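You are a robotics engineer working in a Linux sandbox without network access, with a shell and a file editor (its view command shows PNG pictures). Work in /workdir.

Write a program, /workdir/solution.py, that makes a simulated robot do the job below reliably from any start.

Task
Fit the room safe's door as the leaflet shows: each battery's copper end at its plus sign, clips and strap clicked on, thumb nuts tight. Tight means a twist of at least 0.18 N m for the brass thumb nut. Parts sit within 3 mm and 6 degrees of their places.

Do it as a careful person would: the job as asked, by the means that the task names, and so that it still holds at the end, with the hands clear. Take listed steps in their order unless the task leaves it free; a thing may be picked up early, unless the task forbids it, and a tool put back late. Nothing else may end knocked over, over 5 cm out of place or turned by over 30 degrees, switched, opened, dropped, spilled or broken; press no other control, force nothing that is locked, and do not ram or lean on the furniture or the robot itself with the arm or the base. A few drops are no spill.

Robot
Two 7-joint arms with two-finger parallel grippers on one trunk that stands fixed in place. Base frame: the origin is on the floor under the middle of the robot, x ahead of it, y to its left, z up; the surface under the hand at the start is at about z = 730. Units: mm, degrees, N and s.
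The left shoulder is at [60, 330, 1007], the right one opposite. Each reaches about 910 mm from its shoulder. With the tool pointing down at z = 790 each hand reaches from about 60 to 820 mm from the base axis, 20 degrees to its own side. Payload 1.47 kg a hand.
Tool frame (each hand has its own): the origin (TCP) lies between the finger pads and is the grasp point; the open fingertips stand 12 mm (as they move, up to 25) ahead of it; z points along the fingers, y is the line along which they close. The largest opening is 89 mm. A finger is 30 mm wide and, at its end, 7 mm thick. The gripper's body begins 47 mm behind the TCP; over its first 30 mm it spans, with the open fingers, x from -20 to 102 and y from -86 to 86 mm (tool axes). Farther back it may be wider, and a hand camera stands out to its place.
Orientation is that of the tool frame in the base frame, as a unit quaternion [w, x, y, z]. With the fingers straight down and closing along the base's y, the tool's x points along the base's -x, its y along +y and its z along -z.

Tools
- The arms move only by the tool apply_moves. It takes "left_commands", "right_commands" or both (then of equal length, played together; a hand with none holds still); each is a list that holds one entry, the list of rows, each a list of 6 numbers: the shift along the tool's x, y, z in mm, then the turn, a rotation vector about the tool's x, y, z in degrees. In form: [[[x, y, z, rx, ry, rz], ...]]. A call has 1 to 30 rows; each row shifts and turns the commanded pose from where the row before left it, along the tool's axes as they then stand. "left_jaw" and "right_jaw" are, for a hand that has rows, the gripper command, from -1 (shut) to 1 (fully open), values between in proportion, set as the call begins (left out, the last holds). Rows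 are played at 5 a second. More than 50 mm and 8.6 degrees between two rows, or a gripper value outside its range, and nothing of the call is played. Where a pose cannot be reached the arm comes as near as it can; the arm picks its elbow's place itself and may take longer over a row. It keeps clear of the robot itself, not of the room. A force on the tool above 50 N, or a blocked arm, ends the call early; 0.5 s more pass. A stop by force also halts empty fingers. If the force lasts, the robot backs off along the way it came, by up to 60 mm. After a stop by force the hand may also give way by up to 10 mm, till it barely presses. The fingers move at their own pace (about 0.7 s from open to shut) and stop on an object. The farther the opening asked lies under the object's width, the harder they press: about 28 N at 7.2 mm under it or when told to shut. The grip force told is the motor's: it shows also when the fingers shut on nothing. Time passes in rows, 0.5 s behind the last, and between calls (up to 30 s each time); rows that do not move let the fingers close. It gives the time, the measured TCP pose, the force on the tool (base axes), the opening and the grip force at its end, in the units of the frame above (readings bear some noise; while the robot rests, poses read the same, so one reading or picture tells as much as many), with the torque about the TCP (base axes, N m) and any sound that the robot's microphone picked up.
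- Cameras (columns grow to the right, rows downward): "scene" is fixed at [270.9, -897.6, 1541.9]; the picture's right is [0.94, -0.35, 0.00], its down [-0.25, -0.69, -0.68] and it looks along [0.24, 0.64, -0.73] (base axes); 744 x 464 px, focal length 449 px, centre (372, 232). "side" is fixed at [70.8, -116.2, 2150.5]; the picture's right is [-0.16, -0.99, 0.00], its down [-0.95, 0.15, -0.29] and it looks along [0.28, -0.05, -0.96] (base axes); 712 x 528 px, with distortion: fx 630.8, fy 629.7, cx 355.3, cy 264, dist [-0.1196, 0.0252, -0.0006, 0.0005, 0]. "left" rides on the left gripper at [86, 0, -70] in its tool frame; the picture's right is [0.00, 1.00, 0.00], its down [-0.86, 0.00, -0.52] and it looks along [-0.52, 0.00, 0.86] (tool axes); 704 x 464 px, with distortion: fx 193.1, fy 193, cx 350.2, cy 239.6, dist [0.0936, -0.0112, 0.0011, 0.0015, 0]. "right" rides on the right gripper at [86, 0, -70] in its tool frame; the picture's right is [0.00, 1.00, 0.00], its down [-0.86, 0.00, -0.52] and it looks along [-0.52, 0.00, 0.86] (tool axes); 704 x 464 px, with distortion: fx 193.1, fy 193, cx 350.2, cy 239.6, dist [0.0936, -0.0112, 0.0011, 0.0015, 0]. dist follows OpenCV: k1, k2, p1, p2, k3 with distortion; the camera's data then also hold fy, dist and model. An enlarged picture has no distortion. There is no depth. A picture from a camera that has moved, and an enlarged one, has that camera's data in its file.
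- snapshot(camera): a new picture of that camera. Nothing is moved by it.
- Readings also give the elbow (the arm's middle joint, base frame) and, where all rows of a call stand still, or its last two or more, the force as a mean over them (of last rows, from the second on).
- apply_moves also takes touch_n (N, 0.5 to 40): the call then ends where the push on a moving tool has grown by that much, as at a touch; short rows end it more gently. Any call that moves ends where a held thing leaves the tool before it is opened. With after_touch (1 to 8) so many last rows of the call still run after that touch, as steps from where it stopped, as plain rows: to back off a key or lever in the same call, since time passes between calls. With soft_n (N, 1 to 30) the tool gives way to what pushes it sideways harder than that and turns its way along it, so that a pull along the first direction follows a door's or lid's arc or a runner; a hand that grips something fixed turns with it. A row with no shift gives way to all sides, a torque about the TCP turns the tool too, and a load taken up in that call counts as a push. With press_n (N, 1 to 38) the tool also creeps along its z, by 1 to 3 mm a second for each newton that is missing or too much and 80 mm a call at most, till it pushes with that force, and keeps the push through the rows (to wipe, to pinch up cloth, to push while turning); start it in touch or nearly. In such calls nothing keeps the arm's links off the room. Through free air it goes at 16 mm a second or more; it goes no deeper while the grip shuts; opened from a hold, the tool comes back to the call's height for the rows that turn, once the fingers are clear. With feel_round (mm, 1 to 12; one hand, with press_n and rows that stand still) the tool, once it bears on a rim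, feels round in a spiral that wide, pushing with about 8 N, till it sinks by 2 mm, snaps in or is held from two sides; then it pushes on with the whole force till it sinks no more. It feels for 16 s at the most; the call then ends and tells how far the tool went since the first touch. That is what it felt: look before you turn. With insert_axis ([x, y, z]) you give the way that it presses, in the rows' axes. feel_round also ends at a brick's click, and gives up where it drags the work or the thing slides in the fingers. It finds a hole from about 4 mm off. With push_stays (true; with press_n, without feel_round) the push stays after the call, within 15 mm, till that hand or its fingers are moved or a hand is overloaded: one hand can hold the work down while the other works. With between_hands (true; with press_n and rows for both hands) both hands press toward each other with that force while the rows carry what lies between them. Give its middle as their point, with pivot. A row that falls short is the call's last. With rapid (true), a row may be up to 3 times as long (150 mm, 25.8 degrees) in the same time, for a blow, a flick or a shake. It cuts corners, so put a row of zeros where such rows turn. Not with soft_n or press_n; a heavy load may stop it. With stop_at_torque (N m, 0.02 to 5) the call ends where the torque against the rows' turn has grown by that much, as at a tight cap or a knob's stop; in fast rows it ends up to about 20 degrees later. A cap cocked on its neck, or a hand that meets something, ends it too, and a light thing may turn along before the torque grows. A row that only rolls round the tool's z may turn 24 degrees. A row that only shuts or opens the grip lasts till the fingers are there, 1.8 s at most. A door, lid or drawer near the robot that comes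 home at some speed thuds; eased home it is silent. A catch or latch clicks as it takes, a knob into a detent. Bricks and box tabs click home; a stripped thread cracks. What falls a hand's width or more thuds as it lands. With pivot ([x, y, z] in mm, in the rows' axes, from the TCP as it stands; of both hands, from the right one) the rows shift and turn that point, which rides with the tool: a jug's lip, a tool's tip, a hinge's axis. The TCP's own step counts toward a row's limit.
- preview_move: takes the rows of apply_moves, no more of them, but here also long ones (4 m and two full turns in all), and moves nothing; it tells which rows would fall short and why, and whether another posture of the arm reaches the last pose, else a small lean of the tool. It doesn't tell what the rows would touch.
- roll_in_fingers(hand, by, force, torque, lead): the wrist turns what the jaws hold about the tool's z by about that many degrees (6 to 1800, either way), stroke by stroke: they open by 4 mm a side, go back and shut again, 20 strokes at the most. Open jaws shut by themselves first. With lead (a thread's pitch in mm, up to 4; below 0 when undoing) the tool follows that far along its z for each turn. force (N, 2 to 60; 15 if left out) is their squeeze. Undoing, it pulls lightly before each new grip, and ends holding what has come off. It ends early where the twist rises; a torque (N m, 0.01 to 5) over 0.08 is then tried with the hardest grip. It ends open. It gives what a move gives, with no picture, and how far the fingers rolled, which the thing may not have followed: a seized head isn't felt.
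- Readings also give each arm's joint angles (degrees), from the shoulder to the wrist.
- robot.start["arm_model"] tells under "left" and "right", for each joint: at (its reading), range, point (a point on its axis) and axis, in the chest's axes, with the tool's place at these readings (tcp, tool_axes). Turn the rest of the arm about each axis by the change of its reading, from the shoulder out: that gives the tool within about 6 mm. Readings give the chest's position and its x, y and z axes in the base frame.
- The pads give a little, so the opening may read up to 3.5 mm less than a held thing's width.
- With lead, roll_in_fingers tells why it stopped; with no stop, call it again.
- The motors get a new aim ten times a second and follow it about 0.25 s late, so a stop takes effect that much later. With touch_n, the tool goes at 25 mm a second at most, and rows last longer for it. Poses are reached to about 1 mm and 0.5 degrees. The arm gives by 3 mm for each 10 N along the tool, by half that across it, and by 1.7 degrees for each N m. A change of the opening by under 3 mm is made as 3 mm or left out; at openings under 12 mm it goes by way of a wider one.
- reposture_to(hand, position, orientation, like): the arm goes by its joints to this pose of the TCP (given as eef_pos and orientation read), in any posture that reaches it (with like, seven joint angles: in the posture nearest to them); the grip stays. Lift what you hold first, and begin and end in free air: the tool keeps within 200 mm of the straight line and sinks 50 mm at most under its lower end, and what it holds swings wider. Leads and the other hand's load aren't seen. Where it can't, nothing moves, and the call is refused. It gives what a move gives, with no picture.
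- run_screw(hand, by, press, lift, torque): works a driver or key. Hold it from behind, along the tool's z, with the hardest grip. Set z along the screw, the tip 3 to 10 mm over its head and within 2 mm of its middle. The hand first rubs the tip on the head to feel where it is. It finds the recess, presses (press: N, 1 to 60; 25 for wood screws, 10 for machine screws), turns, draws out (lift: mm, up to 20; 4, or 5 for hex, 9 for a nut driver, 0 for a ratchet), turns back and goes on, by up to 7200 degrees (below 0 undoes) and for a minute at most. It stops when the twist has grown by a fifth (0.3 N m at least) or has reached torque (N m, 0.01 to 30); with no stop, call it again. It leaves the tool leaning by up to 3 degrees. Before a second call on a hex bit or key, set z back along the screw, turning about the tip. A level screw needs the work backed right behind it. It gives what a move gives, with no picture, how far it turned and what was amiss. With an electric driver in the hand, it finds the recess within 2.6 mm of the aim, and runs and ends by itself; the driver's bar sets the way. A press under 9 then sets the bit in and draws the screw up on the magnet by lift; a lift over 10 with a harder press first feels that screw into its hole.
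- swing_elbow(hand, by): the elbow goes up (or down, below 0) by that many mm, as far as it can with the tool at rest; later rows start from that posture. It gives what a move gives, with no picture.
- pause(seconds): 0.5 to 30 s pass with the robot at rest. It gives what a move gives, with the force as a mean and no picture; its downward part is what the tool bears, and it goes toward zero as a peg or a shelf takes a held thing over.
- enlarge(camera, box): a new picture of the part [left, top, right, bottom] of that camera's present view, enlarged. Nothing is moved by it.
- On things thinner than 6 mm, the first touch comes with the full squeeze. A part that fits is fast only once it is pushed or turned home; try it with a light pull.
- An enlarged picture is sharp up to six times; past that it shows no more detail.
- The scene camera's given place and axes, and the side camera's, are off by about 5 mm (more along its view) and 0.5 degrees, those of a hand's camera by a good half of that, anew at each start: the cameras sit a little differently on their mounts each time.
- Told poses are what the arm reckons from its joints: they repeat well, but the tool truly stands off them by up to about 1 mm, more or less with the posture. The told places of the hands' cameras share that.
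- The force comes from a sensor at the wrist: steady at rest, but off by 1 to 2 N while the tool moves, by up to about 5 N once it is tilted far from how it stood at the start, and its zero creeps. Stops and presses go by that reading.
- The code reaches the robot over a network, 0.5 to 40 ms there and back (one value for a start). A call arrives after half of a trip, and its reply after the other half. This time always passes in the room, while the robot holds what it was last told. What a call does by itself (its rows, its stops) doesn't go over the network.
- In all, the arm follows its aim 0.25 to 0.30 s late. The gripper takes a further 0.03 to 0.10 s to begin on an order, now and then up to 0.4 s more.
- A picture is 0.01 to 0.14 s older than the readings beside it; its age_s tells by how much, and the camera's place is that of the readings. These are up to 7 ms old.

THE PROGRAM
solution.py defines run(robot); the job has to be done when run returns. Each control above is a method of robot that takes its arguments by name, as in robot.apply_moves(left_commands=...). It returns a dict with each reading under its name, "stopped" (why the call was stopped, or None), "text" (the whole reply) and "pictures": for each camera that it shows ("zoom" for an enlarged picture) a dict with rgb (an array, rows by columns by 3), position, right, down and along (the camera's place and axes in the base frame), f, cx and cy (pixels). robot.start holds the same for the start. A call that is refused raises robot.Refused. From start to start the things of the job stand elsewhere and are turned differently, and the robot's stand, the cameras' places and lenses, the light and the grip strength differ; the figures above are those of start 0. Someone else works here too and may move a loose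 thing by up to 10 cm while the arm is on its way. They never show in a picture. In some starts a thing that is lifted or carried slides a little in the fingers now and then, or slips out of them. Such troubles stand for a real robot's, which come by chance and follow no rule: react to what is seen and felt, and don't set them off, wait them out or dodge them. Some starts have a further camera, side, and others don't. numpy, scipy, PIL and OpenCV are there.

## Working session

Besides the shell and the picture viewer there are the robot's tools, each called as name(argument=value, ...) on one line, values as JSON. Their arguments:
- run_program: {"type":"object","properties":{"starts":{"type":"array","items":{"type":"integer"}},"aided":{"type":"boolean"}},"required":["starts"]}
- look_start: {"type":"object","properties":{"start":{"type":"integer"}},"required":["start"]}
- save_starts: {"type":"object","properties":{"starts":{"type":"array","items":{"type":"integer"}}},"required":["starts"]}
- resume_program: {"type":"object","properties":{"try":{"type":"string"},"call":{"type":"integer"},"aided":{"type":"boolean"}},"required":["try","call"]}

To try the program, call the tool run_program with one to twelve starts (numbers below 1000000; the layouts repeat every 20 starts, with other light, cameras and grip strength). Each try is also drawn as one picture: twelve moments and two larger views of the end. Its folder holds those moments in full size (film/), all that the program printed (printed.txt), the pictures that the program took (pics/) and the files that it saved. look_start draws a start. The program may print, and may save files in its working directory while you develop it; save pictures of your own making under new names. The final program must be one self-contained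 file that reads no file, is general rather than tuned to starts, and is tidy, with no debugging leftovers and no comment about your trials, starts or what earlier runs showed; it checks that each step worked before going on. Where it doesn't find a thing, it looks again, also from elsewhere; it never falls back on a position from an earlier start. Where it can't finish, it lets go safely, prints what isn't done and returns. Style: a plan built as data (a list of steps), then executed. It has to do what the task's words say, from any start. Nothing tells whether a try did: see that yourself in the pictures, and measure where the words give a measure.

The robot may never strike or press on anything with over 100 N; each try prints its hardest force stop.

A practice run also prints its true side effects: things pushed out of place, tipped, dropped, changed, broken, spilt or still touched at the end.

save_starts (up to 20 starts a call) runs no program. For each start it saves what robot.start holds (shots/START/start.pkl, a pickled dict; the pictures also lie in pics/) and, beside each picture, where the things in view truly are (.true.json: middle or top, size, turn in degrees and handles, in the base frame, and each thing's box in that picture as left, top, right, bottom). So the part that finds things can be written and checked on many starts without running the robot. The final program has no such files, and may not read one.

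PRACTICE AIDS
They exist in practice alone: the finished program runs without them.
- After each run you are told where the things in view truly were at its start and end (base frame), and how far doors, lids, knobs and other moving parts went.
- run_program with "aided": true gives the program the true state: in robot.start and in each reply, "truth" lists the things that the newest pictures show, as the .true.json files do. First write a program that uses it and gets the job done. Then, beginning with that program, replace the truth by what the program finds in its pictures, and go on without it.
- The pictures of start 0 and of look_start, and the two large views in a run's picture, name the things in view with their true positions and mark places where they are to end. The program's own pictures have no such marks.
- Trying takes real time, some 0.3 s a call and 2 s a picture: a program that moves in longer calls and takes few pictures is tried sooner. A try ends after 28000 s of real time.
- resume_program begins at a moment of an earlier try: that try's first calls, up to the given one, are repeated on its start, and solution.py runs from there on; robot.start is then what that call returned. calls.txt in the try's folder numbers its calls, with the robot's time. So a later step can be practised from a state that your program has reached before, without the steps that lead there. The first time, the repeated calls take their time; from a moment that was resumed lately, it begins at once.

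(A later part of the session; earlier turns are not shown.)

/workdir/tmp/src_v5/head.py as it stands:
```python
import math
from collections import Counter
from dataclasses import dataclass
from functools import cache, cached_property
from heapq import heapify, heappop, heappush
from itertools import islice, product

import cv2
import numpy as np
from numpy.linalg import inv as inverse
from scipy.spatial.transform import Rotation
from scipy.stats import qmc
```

```bash
cd /workdir && cat src/head.py src/a_geometry.py src/b_shapes.py
```

```text
import math
from collections import Counter
from contextlib import suppress
from dataclasses import dataclass
from functools import cache, cached_property
from heapq import heapify, heappop, heappush
from itertools import islice, product

import cv2
import numpy as np
from numpy.linalg import inv as inverse
from scipy.spatial.transform import Rotation
from scipy.stats import qmc

# ---------------------------------------------------------------- geometry
# Poses are 4x4 matrices in the base frame. Lengths are mm, angles degrees.

TABLE = 730.0
UP = np.array([0.0, 0.0, 1.0])


def turn(vector):
    """Rotation matrix of a rotation vector."""
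    return cv2.Rodrigues(np.radians(np.asarray(vector, float)))[0]


def turn_of(matrix):
    """Rotation vector of a rotation matrix."""
    return Rotation.from_matrix(matrix[:3, :3]).as_rotvec(degrees=True)


def pose(position=(0, 0, 0), rotation=(0, 0, 0)):
    result = np.eye(4)
    result[:3, :3] = turn(rotation)
    result[:3, 3] = position
    return result


def flat(x, y, z, yaw=0.0):
    return pose((x, y, z), (0, 0, yaw))


def carry(frame, points):
    return np.asarray(points, float) @ frame[:3, :3].T + frame[:3, 3]


def shifted(frame, offset):
    result = frame.copy()
    result[:3, 3] += offset
    return result


def raised(frame, height):
    return shifted(frame, UP * height)


def unit(vectors):
    return vectors / np.maximum(np.linalg.norm(vectors, axis=-1, keepdims=True), 1e-9)


def wrap(angle, period=360.0):
    return (angle + period / 2) % period - period / 2


def heading(vector):
    return math.degrees(math.atan2(vector[1], vector[0]))


def bearing(angle):
    return np.array([math.cos(math.radians(angle)), math.sin(math.radians(angle)), 0.0])


def apart(first, second):
    """Level distance between two poses."""
    return float(np.linalg.norm(first[:2, 3] - second[:2, 3]))


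def slant(vectors):
    """The angle between directions and straight up."""
    return np.degrees(np.arccos(np.clip(vectors[..., 2], -1, 1)))


def righting(vector):
    """The shortest turn that brings a direction straight up."""
    return unit(np.cross(vector, UP)) * slant(vector)


def turned_about(point, rotation, frame):
    return pose(point, rotation) @ shifted(frame, -point)


FINGERS_DOWN = pose(rotation=(180, 0, 0))


def hand_pose(position, yaw, lean=(0, 0, 0)):
    """Fingers down with the camera side toward yaw, then leant by a level rotation vector."""
    return pose(position, lean) @ flat(0, 0, 0, yaw) @ FINGERS_DOWN


def lean_toward(direction, angle):
    """The lean that swings the fingertips toward a compass direction."""
    return bearing(direction - 90) * angle


def yaw_and_lean(tool):
    """The inverse of hand_pose."""
    lean = -righting(-tool[:3, 2])
    return heading(turn(-lean) @ tool[:3, 0]), lean


class Chain:
    """An arm's kinematics, from the model that the robot gives."""

    LEAST_BEND = 42

    def __init__(self, model, chest):
        self.zero = np.array(model["at"])
        self.limits = np.array(model["range"]) + (7.0, -7.0)
        self.limits[3] = self.LEAST_BEND, self.limits[3, 1] + 8  # Swung aside, the elbow folds less.
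        self.points = carry(chest, model["point"])
        self.axes = unit(np.array(model["axis"]) @ chest[:3, :3].T)
        self.tool = pose(model["tcp"])
        self.tool[:3, :3] = Rotation.from_matrix(np.array(model["tool_axes"]).T).as_matrix()
        self.tool = chest @ self.tool
        self.shoulder = self.points[0]
        self.sense = np.sign(self.axes[0, 2])
        tool, points, _ = self.forward(np.array([0, 0, 0, self.LEAST_BEND, 0, 0, 0]))
        wrist = carry(inverse(tool), points[5])
        self.hand, self.crank = -wrist[2], math.hypot(*wrist[:2])
        self.span = np.linalg.norm(points[5] - self.shoulder)

    def forward(self, joints):
        """The tool's pose, and each joint's point and axis."""
        rotation, offset = np.eye(3), np.zeros(3)
        points, axes = np.empty((7, 3)), np.empty((7, 3))
        for i, angle in enumerate(joints - self.zero):
            points[i], axes[i] = rotation @ self.points[i] + offset, rotation @ self.axes[i]
            step = turn(axes[i] * angle)
            rotation, offset = step @ rotation, step @ (offset - points[i]) + points[i]
        frame = np.eye(4)
        frame[:3, :3], frame[:3, 3] = rotation, offset
        return frame @ self.tool, points, axes

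    def azimuth(self, tools):
        out = tools[..., :3, 3] - self.shoulder
        return np.degrees(np.arctan2(out[..., 1], out[..., 0]))

    def wrist_turn(self, tools):
        """How far the camera side is turned from pointing away from the shoulder."""
        side, ahead = tools[..., :3, 0], tools[..., :3, 2]
        level = side[..., :2] + ahead[..., :2] * side[..., 2:] / np.maximum(1 - ahead[..., 2:], 1e-6)
        return wrap(np.degrees(np.arctan2(level[..., 1], level[..., 0])) - self.azimuth(tools))

    def slack(self, tools):
        """About how much farther the arm could stretch."""
        ahead = tools[..., :3, 2]
        out = tools[..., :3, 3] - ahead * self.hand - self.shoulder
        crank = unit(out - ahead * (out * ahead).sum(-1, keepdims=True)) * self.crank
        return self.span - np.linalg.norm(out - crank, axis=-1)

    def solve(self, tool):
        """Elbow-up joint angles that reach a pose with room to spare, or None."""
        if self.slack(tool) < 0:
            return None
        joints = np.array([self.sense * self.azimuth(tool), 15.0, 0.0, 100.0, 0.0, 65.0, 0.0])
        frame, _, axes = self.forward(joints)
        joints[6] = wrap(yaw_and_lean(tool)[0] - yaw_and_lean(frame)[0]) * np.sign(axes[6, 2])
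        free = [0, 1, 3, 4, 5, 6]
        for _ in range(25):
            frame, points, axes = self.forward(joints)
            error = np.r_[tool[:3, 3] - frame[:3, 3],
                          np.radians(turn_of(tool[:3, :3] @ frame[:3, :3].T)) * 200]
            if np.abs(error).max() < 0.5:
                joints[6] = wrap(joints[6])
                inside = (joints > self.limits[:, 0]) & (joints < self.limits[:, 1])
                return joints if inside.all() else None
            jacobian = np.c_[np.cross(axes, frame[:3, 3] - points), axes * 200][free].T
            step = np.linalg.solve(jacobian.T @ jacobian + 25 * np.eye(6), jacobian.T @ error)
            joints[free] += np.degrees(step) * min(1.0, 0.5 / np.abs(step).max())
        return None


# ---------------------------------------------------------------- shapes

def rectangle(centre, size):
    return np.array(centre) + np.array([(-1, -1), (1, -1), (1, 1), (-1, 1)]) * np.array(size) / 2


class Shape:
    """A rigid thing as a union of convex solids, with sample points along its edges.

    An edge sample holds: the core point of the rounded edge, its tangent, the normals of the
    two faces that meet there, the rounding radius and a weight.
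    """

    def __init__(self, step):
        self.step = step
        self.solids = []
        self.edges = np.zeros((0, 14))
        self.paints = {}
        self.hull = np.zeros((0, 3))

    def _edge(self, points, tangent, first, second, radius, weight=1.0):
        columns = [np.broadcast_to(c, points.shape) for c in (points, tangent, first, second)]
        rest = np.broadcast_to([radius, weight], (len(points), 2))
        self.edges = np.vstack([self.edges, np.hstack(columns + [rest])])

    def _along(self, start, end):
        count = max(1, round(np.linalg.norm(end - start) / self.step))
        return start + np.outer((np.arange(count) + 0.5) / count, end - start)

    def _round(self, radius, least=12):
        count = max(least, round(2 * math.pi * radius / self.step))
        angles = np.arange(count) * 2 * math.pi / count
        return np.c_[np.cos(angles), np.sin(angles), 0 * angles]

    def _solid(self, corners, low, high, frame):
        """Add a convex prism; returns the outward normals of its sides."""
        normals = unit(np.cross(np.roll(corners, -1, 0) - corners, UP))
        faces = np.vstack([normals, UP, -UP]) @ frame[:3, :3].T
        offsets = np.r_[(normals * corners).sum(1), high, -low] + faces @ frame[:3, 3]
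        self.solids.append(np.c_[faces, offsets])
        gap = max(self.step, 4)
        levels = np.linspace(low, high, 2 + int((high - low) / gap))
        rim = np.vstack([np.linspace(a, b, 2 + int(np.linalg.norm(b - a) / gap))[1:]
                         for a, b in zip(corners, np.roll(corners, -1, 0))])
        self.hull = np.vstack([self.hull] + [carry(frame, rim + UP * z) for z in levels])
        return normals

    def prism(self, corners, low, high, bevel=0.0, frame=np.eye(4), weight=1.0, foot=True):
        """An upright convex prism; its corners run counter-clockwise."""
        corners = np.c_[np.array(corners, float), np.zeros(len(corners))]
        normals = self._solid(corners, low, high, frame)
        before = np.roll(normals, 1, 0)
        core = corners - bevel * (normals + before) / (1 + (normals * before).sum(1))[:, None]
        bottom, top = UP * (low + bevel), UP * (high - bevel)
        rotation = frame[:3, :3]
        for here, there, normal, last in zip(core, np.roll(core, -1, 0), normals, before):
            runs = [(here + top, there + top, UP), (here + bottom, here + top, last)]
            if foot:
                runs.append((here + bottom, there + bottom, -UP))
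            for start, end, other in runs if weight else ():
                if np.linalg.norm(end - start) > 0.6 * self.step:
                    self._edge(carry(frame, self._along(start, end)), rotation @ unit(end - start),
                               rotation @ normal, rotation @ other, bevel, weight)
        return self

    def box(self, centre, size, low, high, **style):
        return self.prism(rectangle(centre, size), low, high, **style)

    def rod(self, centre, radius, low, high, bevel=0.0, frame=np.eye(4), weight=1.0, foot=True):
        """An upright cylinder."""
        centre, rotation = np.array([*centre, 0.0]), frame[:3, :3]
        facets = np.array([bearing(angle) for angle in range(0, 360, 30)])
        self._solid(centre + facets * radius, low, high, frame)
        if not weight:
            return self
        out = self._round(radius)
        for level, face in [(high - bevel, UP), (low + bevel, -UP)][:1 + foot]:
            self._edge(carry(frame, centre + out * (radius - bevel) + UP * level),
                       np.cross(UP, out) @ rotation.T, out @ rotation.T, rotation @ face,
                       bevel, weight)
        axis = carry(frame, self._along(centre + UP * (low + bevel), centre + UP * (high - bevel)))
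        for sense in (1, -1):
            self._edge(axis, sense * rotation[:, 2], 0, 0, radius, weight)
        return self

    def circle(self, centre, radius, level, weight=1.0):
        """A hole's rim or a painted circle on a top face."""
        out = self._round(radius, 20)
        self._edge(np.array([*centre, level]) + out * radius, np.cross(UP, out), UP, UP, 0, weight)
        return self

    def line(self, start, end, normal=UP, weight=1.0):
        start, end = np.array(start, float), np.array(end, float)
        self._edge(self._along(start, end), unit(end - start), normal, normal, 0, weight)
        return self

    def outline(self, corners, level, weight=1.0, frame=np.eye(4)):
        """A closed line on a top face."""
        corners = carry(frame, np.c_[np.array(corners, float), np.full(len(corners), level)])
        for start, end in zip(corners, np.roll(corners, -1, 0)):
            self.line(start, end, frame[:3, 2], weight)
        return self

    def band(self, radius, level, frame):
        """A painted line round a cylinder."""
        out = self._round(radius)
        normal = out @ frame[:3, :3].T
        self._edge(carry(frame, out * radius + UP * level), np.cross(UP, out) @ frame[:3, :3].T,
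                   normal, normal, 0)
        return self

    def paint(self, name, xs, ys, *levels):
        """Spots on or just under the surface that show a known colour."""
        spots = np.array(list(product(xs, ys, levels)), float)
        self.paints[name] = np.vstack([self.paints.get(name, spots[:0]), spots])
        return self

    def contour(self, eye):
        """The edge samples that an eye sees, all in the shape's frame: point, tangent, weight."""
        core, tangent, first, second = (self.edges[:, i:i + 3] for i in (0, 3, 6, 9))
        radius, weight = self.edges[:, 12:13], self.edges[:, 13]
        view = unit(eye - core)
        sees = np.c_[(first * view).sum(1), (second * view).sum(1)]
        middle, side = unit(first + second), unit(np.cross(tangent, view))
        curved, crease = ~middle.any(1), sees.min(1) > 0.05
        grazing = np.where(radius[:, 0] > 1.3, 0.05, 0.15)
        side[(side * middle).sum(1) < 0] *= -1
        points = core + np.where(crease[:, None], middle, side) * radius
        weight = weight * np.where(crease, np.clip(1.3 - radius[:, 0], 0, 1), 1)
        keep = (curved | (sees.max(1) > grazing)) & (weight > 0)
        keep[keep] = ~self.hides((points + 0.42 * radius * middle + 1.5 * view)[keep], eye, -0.1)
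        return points[keep], tangent[keep], weight[keep]

    def top_view(self, rest, count):
        """So many of the level edge samples that show from above in a resting pose."""
        points, tangent, weight = self.contour(carry(inverse(rest), UP * 1e5))
        total = np.cumsum(weight * (np.abs(tangent @ rest[2, :3]) < 0.9))
        chosen = np.searchsorted(total, (np.arange(count) + 0.5) / count * total[-1])
        return carry(rest, points[chosen]), tangent[chosen] @ rest[:3, :3].T

    def hides(self, points, eye, margin):
        """Which points lie in or behind the solids, grown by margin; all in the shape's frame."""
        hidden = np.zeros(len(points), bool)
        for planes in self.solids:
            outside = points @ planes[:, :3].T - planes[:, 3] - margin
            at_eye = planes[:, :3] @ eye - planes[:, 3] - margin
            with np.errstate(divide="ignore", invalid="ignore"):
                crossing = outside / (outside - at_eye)
            enter = np.where(outside > 0, crossing, 0).max(1)
            leave = np.where(at_eye > 0, crossing, 1).min(1)
            hidden |= (enter < leave) & ~((outside > 0) & (at_eye > 0)).any(1)
        return hidden

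    @cached_property
    def corners(self):
        """The corners of the box round it, the lowest first and the highest last."""
        return np.array(list(product(*zip(self.hull.min(0), self.hull.max(0)))))

    def contains(self, points, gap):
        """Whether any of some points, in the shape's frame, lies within about gap of it."""
        points = points[((points > self.corners[0] - gap) & (points < self.corners[-1] + gap)).all(1)]
        return len(points) > 0 and any((points @ planes[:, :3].T - planes[:, 3]).max(1).min() < gap
                                       for planes in self.solids)

    def covers(self, points, gap):
        """Whether all of some points, in the shape's frame, lie within about gap of it."""
        depths = [(points @ planes[:, :3].T - planes[:, 3]).max(1) for planes in self.solids]
        return np.min(depths, axis=0).max() < gap


def collides(shape, frame, obstacles, gap):
    """Whether a shape at a pose comes within gap of any of a list of (shape, frame)."""
    for other, there in obstacles:
        between = inverse(there) @ frame
        box = carry(between, shape.corners)
        if (box.min(0) < other.corners[-1] + gap).all() and (box.max(0) > other.corners[0] - gap).all():
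            if (other.contains(carry(between, shape.hull), gap)
                    or shape.contains(carry(inverse(between), other.hull), gap)):
                return True
    return False


def lowest(shape, frame):
    return float((shape.hull @ frame[2, :3]).min() + frame[2, 3])
```

```bash
cd /workdir && cat src/c_models.py src/e_arm.py
```

```text
# ---------------------------------------------------------------- the things
# Each stands on z = 0 of its own frame. The door's x runs toward the bolts and its y toward the
# key barrel, as in the leaflet's view from above.

ALONG_X = pose(rotation=(0, 90, 0))
ALONG_Y = pose(rotation=(90, 0, 0))

# Lines on which the fingers may close.
BY_X, BY_Y, BY_Z = np.eye(3)[:, None]
ROUND_Z = np.array([bearing(angle) for angle in range(0, 180, 30)])
ROUND_X = np.array([np.roll(bearing(angle), 1) for angle in range(0, 180, 15)])


@dataclass(eq=False)
class Grip:
    """Where the fingers can hold a part, in its frame."""
    width: float
    lines: np.ndarray
    at: tuple
    past: tuple  # How far the fingertips may go beyond that point, the best first.


@dataclass(eq=False)
class Kind:
    """A sort of thing."""
    name: str
    shape: Shape
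    period: float = 360  # It looks the same again after such a turn about z; 0 if it is round.
    grips: tuple = ()
    falls: tuple = ()  # The turns by which it may lie otherwise than upright.
    rough: Shape = None  # How it looks from afar.
    roll: float = 360  # It looks the same again after such a turn about x.

    def __post_init__(self):
        self.rough = self.rough or self.shape
        self.middle = (self.rough.hull.min(0) + self.rough.hull.max(0)) / 2
        self.core = self.rough.hull.mean(0)
        self.size = float(np.linalg.norm(self.rough.hull - self.middle, axis=1).max())
        self.rests = [self.resting(pose(rotation=fall)) for fall in ((0, 0, 0), *self.falls)]

    def resting(self, turned):
        """The pose, turned so, in which it stands on z = 0 with its middle over the origin."""
        x, y, _ = carry(turned, self.middle)
        return shifted(turned, (-x, -y, -carry(turned, self.rough.hull)[:, 2].min()))

    @cache
    def topples(self, *up):
        """The direction in its frame that comes to be on top when it is let go with this one up."""
        up, levers = unit(np.array(up)), self.core - self.rough.hull
        for step in [0.05] * 40 + [0.01] * 10:
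            tries = unit(up + step * (np.array(list(product((0, 1, -1), repeat=3)))))
            up = tries[(tries @ levers.T).max(1).argmin()]
        return up if self.falls else UP


def door_shape():
    shape = Shape(3).box((0, 0), (300, 190), 0, 5, weight=0)
    shape.line((150, -91, 5), (150, 91, 5))
    shape.box((-148.4, 0), (3, 190), 0, 14.8, bevel=0.3, weight=0.5)
    shape.outline(rectangle((-107.9, -72), (62.3, 20.3)), 5.2)
    for side in (1, -1):
        shape.box((0, side * 93.5), (299.6, 3), 0, 14.8, bevel=0.3, weight=0.5)
        shape.rod((0, 0), 5.9, -17, 17, frame=pose((-155, side * 58, 7)) @ ALONG_Y, weight=0.5)
        # A locking bar's guide: bed, stop, rails and the cheeks that take the clip.
        shape.box((102, side * 48), (96, 27), 5, 8.8, bevel=0.3, foot=False)
        shape.box((56.2, side * 48), (4.2, 18), 8.8, 16.7, bevel=0.3, foot=False)
        for edge in (1, -1):
            shape.box((71.7, side * 48 + edge * 11.2), (25, 2.95), 8.8, 13.9, bevel=0.3, foot=False)
            shape.box((123, side * 48 + edge * 11.45), (15.35, 3.85), 8.8, 27.6, bevel=0.3, foot=False)
        # A post of the bridge, with its stud.
        shape.prism([(20, side * 72) + bearing(a)[:2] * 7.1 for a in range(30, 360, 60)], 5, 27)
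        shape.rod((20, side * 72), 2.96, 27, 40.5, bevel=0.7, foot=False)
        # Two of the circuit board's four feet.
        shape.rod((-34 + side * 22, -50 + side * 15), 4.4, 5, 11)
        shape.rod((-34 + side * 22, -50 + side * 15), 1.9, 11, 18, bevel=0.7, foot=False)
        shape.rod((-34 + side * 22, -50 - side * 15), 2.9, 5, 11)
        # The battery holder's walls and the tab that takes the strap.
        shape.box((-110 + side * 27.5, 0), (3, 88), 5, 16.7, bevel=0.3, weight=0.5)
        shape.box((-110, side * 42.4), (52, 3.3), 5, 13.8, bevel=0.3, weight=0.5)
        shape.box((-110, side * 42.5), (18, 2.9), 13.8, 22.3, bevel=0.3, weight=0.5, foot=False)
    for y in (-22, 0, 22):
        shape.box((-110, y), (52, 5.7), 7.4, 13.8, bevel=0.3, weight=0.5, foot=False)
    for y in (-33, -11, 11, 33):
        for size in ((44.5, 8.6), (43.3, 7.4)):
            shape.outline(rectangle((-110, y), size), 7.4, 0.3)
    for y in (4, -33):
        shape.rod((20, y), 7, 5, 7, foot=False).rod((20, y), 2.95, 7, 24.6, bevel=0.7, foot=False)
    shape.rod((-52, 72), 13.95, 5, 13.7, bevel=0.3).circle((-52, 72), 10.35, 13.7)
    shape.box((-30, 34), (44, 31), 5, 9.8, bevel=0.3).outline(rectangle((-30, 34), (37.4, 25.4)), 9.8)
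    return shape.paint("slate", (70, 100, 130), (-15, 0, 15), 5).paint("brass", (100, 142), (-48, 48), 9)


def leaflet_shape():
    shape = Shape(10).prism([(-2, 0), (215, 0), (150, 266)], -210, 210, frame=ALONG_Y, weight=0)
    face = pose((-4, 0, 4), (0, -60, 0))
    shape.outline(rectangle((150, 0), (300, 420)), 0, frame=face)
    shape.outline(rectangle((45, -120), (68, 108)), 0, frame=face)
    shape.outline([(87, 84), (33, 101), (11, -3), (66, -20)], 0, frame=face)
    shape.outline(rectangle((139, 0), (262, 400)), 0, 0.5, face)
    shape.outline(rectangle((139, 0), (88, 400)), 0, 0.5, face)
    return shape


def rack_shape():
    shape = Shape(3).box((0, 0), (129, 62), 0, 6)
    for slot in (-48.75, -16.25, 16.25, 48.75):
        for side in (1, -1):
            shape.box((slot + side * 9, 0), (2.5, 50), 6, 9.5, weight=0.3, foot=False)
    return shape.paint("wood", (-32.5, 0, 32.5), (-20, 0, 20), 6)


def bar_shape():
    shape = Shape(1.5).box((-41.6, 0), (24.8, 18), 0, 18, bevel=1)
    shape.rod((-42, 0), 2.92, 18, 30.3, bevel=0.7, foot=False)
    shape.rod((0, 0), 8.95, -29.2, 53.6, bevel=1.5, frame=pose((0, 0, 9)) @ ALONG_X, foot=False)
    return shape.paint("steel", range(-20, 50, 15), (-3.5, 3.5), 5.5, 12.5)


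def staple_shape(width, length, height, back, paint):
    """A clip or the strap: a back with a leg at each end."""
    shape = Shape(1.2).box((0, 0), (width, length), height - back, height, bevel=1)
    for side in (1, -1):
        shape.box((0, side * (length / 2 - 1.6)), (width, 3.2), 0, height - 2.5, bevel=1)
    return shape.paint(paint, (-4, 0, 4), np.linspace(-0.35, 0.35, 4) * length, height - back / 2)


def link_shape(size, thickness, rib, hole, paint):
    """The yoke or the bridge: a strip with a rib on it and a hole near each end."""
    shape = Shape(1.5).box((0, 0), size, 0, thickness, bevel=0.3)
    shape.box((0, 0), rib, thickness, 17, bevel=0.8, foot=False)
    shape.circle((0, hole), 4.1, thickness).circle((0, -hole), 4.1, thickness)
    return shape.paint(paint, (-3, 3), (-12, -4, 4, 12), 13).paint(paint, (0,), (-35, 35), 2)


def gear_kind(name, teeth, root, tip, paint):
    """A gear. From afar its teeth blur into a round edge."""
    toothed = Shape(1).rod((0, 0), root, 0, 10, weight=0)
    for tooth in range(teeth):
        toothed.prism([(root - 0.3, -1.45), (tip, -0.72), (tip, 0.72), (root - 0.3, 1.45)], 0, 10,
                      frame=flat(0, 0, 0, tooth * 360 / teeth))
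    blurred = Shape(1).rod((0, 0), (root + tip) / 2, 0, 10)
    spots = (-root / 2 - 1, root / 2 + 1)
    for shape in (toothed, blurred):
        shape.rod((0, 0), 6.65, 10, 17, bevel=0.3, foot=False).circle((0, 0), 3.27, 17)
        shape.paint(paint, spots, spots, 2.5, 7.5)
    grips = Grip(13.3, ROUND_Z, (0, 0, 14), (2.8,)), Grip(root + tip, ROUND_Z, (0, 0, 5), (2, 0))
    return Kind(name, toothed, 360 / teeth, grips, (OVER, ON_SIDE), blurred)


def barrel_shape():
    shape = Shape(1).rod((0, 0), 9.95, 0, 24, bevel=1.7).rod((0, 0), 11, 21.2, 25.8, bevel=1.3)
    shape.circle((0, 0), 5.95, 26).circle((0, 0), 3.65, 26)
    return shape.paint("brass", (-5.5, 5.5), (-5.5, 5.5), 4, 22)


def nut_shape():
    shape = Shape(1).rod((0, 0), 6, 0, 3.4, weight=0).rod((0, 0), 12.6, 3.4, 13.6, bevel=0.3)
    return shape.circle((0, 0), 3.2, 13.6).paint("brass", (-6, 6), (-6, 6), 6.5, 10.5)


def motor_shape():
    shaft = pose((0, 0, 10)) @ ALONG_X
    shape = Shape(1.2).box((-20.5, 0), (32.7, 23.6), 0.2, 19.8, bevel=3.7)
    shape.box((-38, 0), (2.45, 21.2), 1, 19, bevel=1.4)
    shape.line((-35, -7, 19.8), (-35, 7, 19.8)).line((-35, -7, 0.2), (-35, 7, 0.2), -UP)
    shape.rod((0, 0), 0.95, -4.1, 14.5, frame=shaft, foot=False)
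    shape.rod((0, 0), 3.95, 14.5, 38.5, frame=shaft, weight=0.5)
    return shape.paint("steel", (-28, -20, -12), (-7, 7), 5, 15).paint("copper", (20, 26, 32), (0,), 10)


def board_shape():
    shape = Shape(1.2).box((0, 0), (58, 44), 0, 1.5).box((0, 0), (19.8, 16), 1.5, 18, bevel=0.6)
    shape.rod((-19, 12), 5.9, 1.5, 8.9, bevel=0.5).box((19.4, -10.4), (11, 11), 1.5, 3.2)
    shape.circle((22, 15), 2.75, 1.5).circle((-22, -15), 2.75, 1.5)
    shape.paint("blue", (-5, 5), (-3, 3), 18).paint("green", (-25, 25), (0,), 1.5)
    return shape.paint("black", (-20, -18), (12,), 9)


def battery_shape():
    axis = pose((0, 0, 7)) @ ALONG_X
    shape = Shape(1).rod((0, 0), 7, -25, 23.3, bevel=0.4, frame=axis).band(7, 8.5, axis)
    shape.rod((0, 0), 2.8, 23.3, 24.8, bevel=0.3, frame=axis, weight=0.5, foot=False)
    shape.paint("teal", (-19, -13, -7, -1), (-2.5, 2.5), 11)
    return shape.paint("copper", (13, 16, 19), (-2.5, 2.5), 11)


OVER, ON_SIDE, ON_LEFT, ON_RIGHT = (180, 0, 0), (0, 90, 0), (-90, 0, 0), (90, 0, 0)

DOOR = Kind("door", door_shape())
LEAFLET = Kind("leaflet", leaflet_shape())
RACK = Kind("battery rack", rack_shape(), 180)
BAR = Kind("locking bar", bar_shape(), 360, (
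    Grip(18, BY_Y, (-22, 0, 9), (3,)), Grip(18, BY_Y, (-42, 0, 9), (2,)),
    Grip(18, ROUND_X, (-3, 0, 9), (3.5,)), Grip(18, BY_Y, (22, 0, 9), (5,))), (ON_LEFT, ON_RIGHT))
CLIP = Kind("clip", staple_shape(15.3, 33.6, 15.4, 5.25, "red"), 180, (
    Grip(33.6, BY_Y, (0, 0, 8), (4, 1, -2)), Grip(15.3, BY_X, (0, 0, 12.8), (2.3, 7))),
    (ON_SIDE, OVER, ON_LEFT))
YOKE = Kind("yoke", link_shape((21.4, 119.5), 3.9, (14, 39.7), 48, "brass"), 180, (
    Grip(14, BY_X, (0, 0, 11), (5, 1)), Grip(39.7, BY_Y, (0, 0, 11), (5, 1)),
    *(Grip(14, BY_X, (0, y, 11), (5, 1)) for y in (-12, 12)),
    Grip(21.4, BY_X, (0, 0, 2), (4,)), Grip(17, BY_Z, (0, 0, 8.5), (2, -2)),
    Grip(39.7, BY_Y, (0, 0, 14.5), (2, -1))), ((0, 106, 0), OVER))
BARREL = Kind("key barrel", barrel_shape(), 0, (
    Grip(21.7, ROUND_Z, (0, 0, 22), (9, 4)), Grip(20, ROUND_Z, (0, 0, 10), (2, -2))),
    ((0, 87, 0), OVER))
MOTOR = Kind("motor", motor_shape(), 360, (
    *(Grip(24, BY_Y, (x, 0, 10), (3, 0)) for x in (-19, -29, -10)),
    Grip(20, BY_Z, (-20, 0, 10), (2,))), (ON_LEFT, ON_RIGHT), roll=180)
SMALL_GEAR = gear_kind("small gear", 15, 11.6, 14.0, "blue")
LARGE_GEAR = gear_kind("large gear", 28, 22.55, 24.9, "ivory")
BOARD = Kind("circuit board", board_shape(), 360, (
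    Grip(16, BY_Y, (0, 0, 14), (3.5,)), Grip(19.8, BY_X, (0, 0, 14), (3.5,)),
    *(Grip(44, BY_Y, (x, 0, 1), (5,)) for x in (0, -18, 18))), (OVER,))
BATTERY = Kind("battery", battery_shape(), 360, (
    Grip(50, BY_X, (0, 0, 7), (1, -2)), *(Grip(14, BY_Y, (x, 0, 7), (4.5, 2)) for x in (0, -16, 16))),
    roll=0.1)
STRAP = Kind("strap", staple_shape(18, 95.1, 13.8, 4, "white"), 180, (
    *(Grip(18, BY_X, (0, y, 12), (3, 6)) for y in (0, -20, 20, -36, 36)),
    *(Grip(18, BY_X, (0, y, 7), (3, 0)) for y in (-45, 45)),
    Grip(4, BY_Z, (0, 0, 11.8), (0,))), (ON_SIDE, OVER))
BRIDGE = Kind("gear bridge", link_shape((23.2, 167.1), 3.75, (12, 55.3), 72, "steel"), 180, (
    Grip(12, BY_X, (0, 0, 11), (4.5, 1)), Grip(55.3, BY_Y, (0, 0, 11), (4.5, 1)),
    *(Grip(12, BY_X, (0, y, 11), (4.5, 1)) for y in (-18, 18)),
    Grip(23.2, BY_X, (0, 0, 2), (4,)), Grip(17, BY_Z, (0, 0, 8.5), (2, -2)),
    Grip(55.3, BY_Y, (0, 0, 14.5), (2, -1))), ((0, 113, 0), OVER))
NUT = Kind("thumb nut", nut_shape(), 0, (
    Grip(25.2, ROUND_Z, (0, 0, 8.5), (5, 2.5, -1)), Grip(13.6, BY_Z, (0, 0, 6.8), (4,))), (OVER, ON_SIDE))


# ---------------------------------------------------------------- the hand

CAMERA_IN_TOOL = pose((86.2, 0, -69.45), (0, -31.12, 0)) @ flat(0, 0, 0, 90)
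HAND_BODY = (Shape(12).box((0, 0), (58, 108), -100, -45, weight=0)
             .box((0, 0), (76, 108), -170, -100, weight=0).rod((0, 0), 52, -300, -170, weight=0)
             .box((-46, 0), (28, 38), -124, -78, weight=0).box((55, 0), (44, 16), -135, -85, weight=0)
             .box((91, 0), (42, 38), -102, -60, weight=0))


def fingertip(width):
    """How far the fingertips stand ahead of the TCP at an opening."""
    return math.sqrt(55.25 ** 2 - (width / 2 - 8.9) ** 2) - 29.95


@cache
def fingers(width, play=0.0):
    """The room that the fingers take at an opening and at up to play mm more."""
    shape, tip = Shape(4), fingertip(width)
    for side, (breadth, thickness, back, front) in product((1, -1), (
            (30, 7.2, 42, 0), (16, 14.1, 42, 10.5), (32, 22, 52, 38), (32, 38, 66, 50), (16, 53, 95, 62))):
        depth = thickness + play / 2
        shape.box((0, side * (width + depth) / 2), (breadth, depth), tip - back, tip - front, weight=0)
    return shape


def finger_outline(width):
    """The lines along which the hand's camera sees the fingers against the background."""
    shape, tip = Shape(0.8), fingertip(width)
    lines = [((15, 2.8, -1.46), (15, 5.8, -1.46)), ((15, 7.08, -3), (15, 7.08, -10)),
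             ((6.95, 10.7, -10.58), (6.95, 13.3, -10.58)), ((6.95, 14.05, -12), (6.95, 14.05, -30)),
             ((-9, 0.08, -0.43), (9, 0.08, -0.43)), ((-15.44, 0.08, -6), (-15.44, 0.08, -26))]
    for ends in lines:
        for side in (1, -1):
            shape.line(*((x, side * (width / 2 + y), tip + z) for x, y, z in ends), -UP)
    return shape


# ---------------------------------------------------------------- arms

class Trouble(Exception):
    """A step went otherwise than planned."""


class DoorMoved(Trouble):
    """The door has to be found anew."""


class Lost(Trouble):
    """A search of the whole table was in vain."""


def lens_pose(eye, yaw, pitch):
    """The tool pose whose camera, at eye, has its clear view pitched so far from straight down."""
    tool = hand_pose((0, 0, 0), yaw, lean_toward(yaw, pitch + 12))
    return shifted(tool, np.array(eye) - carry(tool, CAMERA_IN_TOOL[:3, 3]))


class Arm:
    """One arm with its gripper and its camera."""

    CLEAR_VIEW = (174, 50, 526, 282)

    def __init__(self, robot, name):
        self.robot, self.name = robot, name
        self.reading = robot.start
        chest = pose(robot.start["chest position"])
        chest[:3, :3] = np.array(robot.start["chest axes"]).T
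        self.chain = Chain(robot.start["arm_model"][name], chest)
        self.lens = robot.start["pictures"][name]
        self.mount, self.calibrated = np.eye(4), False
        self.tables = []  # The table's colour in each wide view.
        self.aim = self.measured()
        outward = np.sign(self.chain.shoulder[1])
        self.berth = hand_pose(self.chain.shoulder + (300, 150 * outward, 80), 25 * outward)
        self.load = None  # What it holds, posed in the tool's frame.
        self.grip = 0.0
        self.heard = ""

    @property
    def parked(self):
        return np.linalg.norm(self.aim[:3, 3] - self.berth[:3, 3]) < 10

    @property
    def holding(self):
        return self.read("width") > max(self.grip - 4.5, 0.8)

    @property
    def wound(self):
        """Whether the forearm has rolled over, though the tool points down."""
        return slant(-self.aim[:3, 2]) < 15 and abs(self.read("joint angles")[4]) > 85

    def read(self, key):
        return self.reading[f"{self.name}_{key}"]

    def measured(self):
        w, x, y, z = self.read("orientation")
        tool = pose(self.read("eef_pos"))
        tool[:3, :3] = Rotation.from_quat([x, y, z, w]).as_matrix()
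        return tool

    def reaches(self, *tools):
        return all(abs(self.chain.wrist_turn(tool)) < 160 and self.chain.solve(tool) is not None
                   for tool in tools)

    def crosses(self, tools):
        """Whether the wrist would come near the other arm in its berth."""
        wrist = tools[..., :3, 3] - tools[..., :3, 2] * self.chain.hand
        shoulder, berth = (point * (1, -1, 1) for point in (self.chain.shoulder, self.berth[:3, 3]))
        return (wrist - shoulder) @ unit(np.cross(UP, berth - shoulder)) * np.sign(self.chain.shoulder[1]) < 200

    def call(self, control, **arguments):
        """Use a control that moves the arm; returns why it stopped early, or None."""
        try:
            self.reading = getattr(self.robot, control)(**arguments)
        except self.robot.Refused as refusal:
            self.aim = self.measured()
            raise Trouble(f"{control} was refused ({refusal})") from refusal
        self.heard += "".join(line for line in self.reading["text"].splitlines() if "heard" in line)
        if self.reading["stopped"] or control != "apply_moves" or "press_n" in arguments:
            self.aim = self.measured()
        return self.reading["stopped"]

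    def between(self, start, goal, step=48.0):
        """Poses along a straight way, turning the way that the wrist's range allows."""
        (yaw, lean), (last_yaw, last_lean) = yaw_and_lean(start), yaw_and_lean(goal)
        lean, last_lean = turn(-UP * yaw) @ lean, turn(-UP * last_yaw) @ last_lean
        twist = (wrap(self.chain.azimuth(goal) - self.chain.azimuth(start))
                 + self.chain.wrist_turn(goal) - self.chain.wrist_turn(start))
        twist = wrap(twist) if abs(wrap(twist)) < 15 else twist
        count = math.ceil(max(np.linalg.norm(goal[:3, 3] - start[:3, 3]) / step,
                              (abs(twist) + np.linalg.norm(last_lean - lean)) / 8.4, 1))
        return [flat(*(start[:3, 3] * (1 - t) + goal[:3, 3] * t), yaw + twist * t)
                @ hand_pose((0, 0, 0), 0, lean * (1 - t) + last_lean * t)
                for t in np.arange(1, count + 1) / count]

    def play(self, poses, width=None, **options):
        """Go through poses, a row each; returns why the arm stopped short, or None."""
        changes = [inverse(here) @ there for here, there in zip([self.aim, *poses], poses)]
        rows = [[*change[:3, 3].tolist(), *turn_of(change).tolist()] for change in changes]
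        if width is not None:
            options[f"{self.name}_jaw"] = float(np.clip(width / 44.5 - 1, -1, 1))
        self.aim = poses[-1]
        for first in range(0, len(rows), 30):
            if self.call("apply_moves", **{f"{self.name}_commands": [rows[first:first + 30]]}, **options):
                return self.reading["stopped"]
        return None

    def move(self, *goals, step=48.0, **options):
        """Go through poses in straight lines; returns why the arm stopped short, or None."""
        return self.play([tool for start, goal in zip([self.aim, *goals], goals)
                          for tool in self.between(start, goal, step)], **options)

    def go(self, *goals, **options):
        """Move through free air, make sure of having got there, and learn from what is missing."""
        for way in (goals, goals[-1:]):
            stopped = self.move(*way, **options)
            miss = inverse(self.aim) @ self.measured()
            shift, angle = np.linalg.norm(miss[:3, 3]), np.linalg.norm(turn_of(miss))
            if shift > 2 and np.linalg.norm(self.read("contact_force")) > 8:
                raise Trouble(f"the {self.name} hand has met something")
            share = 1.0 if shift > 2 or angle > 1 else 0.4
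            self.aim = self.aim @ pose(miss[:3, 3] * share, turn_of(miss) * share)
            if stopped:
                break
            if shift < 5 and angle < 3:
                return
            note("  missed", miss[:3, 3], turn_of(miss), self.reading["text"].replace("\n", " | "))  #dev
        if not stopped:
            self.unwind()
        raise Trouble(f"the {self.name} arm didn't get there ({stopped or 'out of reach'})")

    def roll(self, angle):
        """Turn about the tool's own z."""
        count = math.ceil(abs(angle) / 20) or 1
        self.play([self.aim @ flat(0, 0, 0, angle * (k + 1) / count) for k in range(count)])

    def set_width(self, width):
        self.play([self.aim], width=width)

    def feel_round(self, width, force):
        """Press the load straight down, feeling round in a spiral till it sinks."""
        self.play([self.aim] * 3, press_n=force, feel_round=width, insert_axis=(-self.aim[2, :3]).tolist())

    def reposture(self, goal):
        """Go to a pose in free air by the joints, with the elbow up."""
        x, y, z, w = Rotation.from_matrix(goal[:3, :3]).as_quat().tolist()
        self.call("reposture_to", hand=self.name, position=goal[:3, 3].tolist(),
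                  orientation=[w, x, y, z], like=self.chain.solve(goal).tolist())

    def unwind(self):
        """Get out of an awkward posture: elbow up, hand up, and to the berth by the joints."""
        note("  unwind", self.read("joint angles"), self.read("elbow"), self.read("eef_pos"))  #dev
        with suppress(Trouble):
            self.call("swing_elbow", hand=self.name, by=300.0)
        for _ in range(5):
            if self.aim[2, 3] < TABLE + 170:
                self.move(raised(self.aim, TABLE + 190 - self.aim[2, 3]), step=12)
                self.aim = self.measured()
        self.reposture(self.berth)

    def lift_elbow(self):
        """Bring the elbow back up if it has drifted aside."""
        joints = self.chain.solve(self.aim)
        if joints is not None:
            elbow = self.chain.forward(joints)[1][3]
            if np.linalg.norm(elbow - self.read("elbow")) > 90 and elbow[2] > self.read("elbow")[2] + 10:
                before = self.read("elbow"), self.read("joint angles")  #dev
                self.call("swing_elbow", hand=self.name, by=float(elbow[2] - self.read("elbow")[2]))
                note("  elbow", before, elbow, self.read("elbow"), self.read("joint angles"))  #dev

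    def look(self, box=CLEAR_VIEW):
        data = self.robot.enlarge(camera=self.name, box=[int(side) for side in box])["pictures"]["zoom"]
        if box is self.CLEAR_VIEW or not self.tables:
            self.tables.append(table_colour(data["rgb"]))
        picture = Picture(data, self.mount, [fingers(round(self.read("width")))], np.median(self.tables, axis=0))
        keep(picture, data, self)  #dev
        return picture

    def look_at(self, points, margin):
        """An enlarged picture of some points and of so many mm round them."""
        lens, local = self.lens, carry(inverse(self.measured() @ CAMERA_IN_TOOL @ self.mount), points)
        matrix = np.array([[lens["f"], 0, lens["cx"]], [0, lens["fy"], lens["cy"]], [0, 0, 1]])
        local[:, 2] = np.maximum(local[:, 2], np.linalg.norm(local[:, :2], axis=1) / 1.7)
        pixels = cv2.projectPoints(local, np.zeros(3), np.zeros(3), matrix, np.array(lens["dist"]))[0][:, 0]
        pad, size = margin * lens["f"] / local[:, 2].mean(), np.array(lens["rgb"].shape[1::-1])
        low, high = pixels.min(0) - pad, pixels.max(0) + pad
        half = size * np.clip(((high - low) / size).max(), 1 / 5, 1) / 2
        middle = np.clip((low + high) / 2, half, size - half)
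        return self.look([*(middle - half), *(middle + half)])

    def calibrate(self):
        """Learn how the camera sits on its mount, from where it sees its own fingers."""
        offsets = []
        for width, box in ((30, (280, 250, 420, 342)), (60, (255, 245, 445, 370))):
            self.set_width(width)
            picture = self.look(box)
            picture.screens = []
            frame, score = fit(finger_outline(self.read("width")), picture.tool, [picture],
                               (7, 7, 8, 0.3, 0.3, 0.3), pivot=picture.tool @ pose((0, 0, 15)))
            if score < 0.7:
                return
            offset = inverse(frame) @ picture.tool
            offsets.append(np.r_[offset[:3, 3], turn_of(offset)])
        mean = np.mean(offsets, axis=0)
        self.mount = inverse(CAMERA_IN_TOOL) @ pose(mean[:3], mean[3:]) @ CAMERA_IN_TOOL
        self.calibrated = True
```

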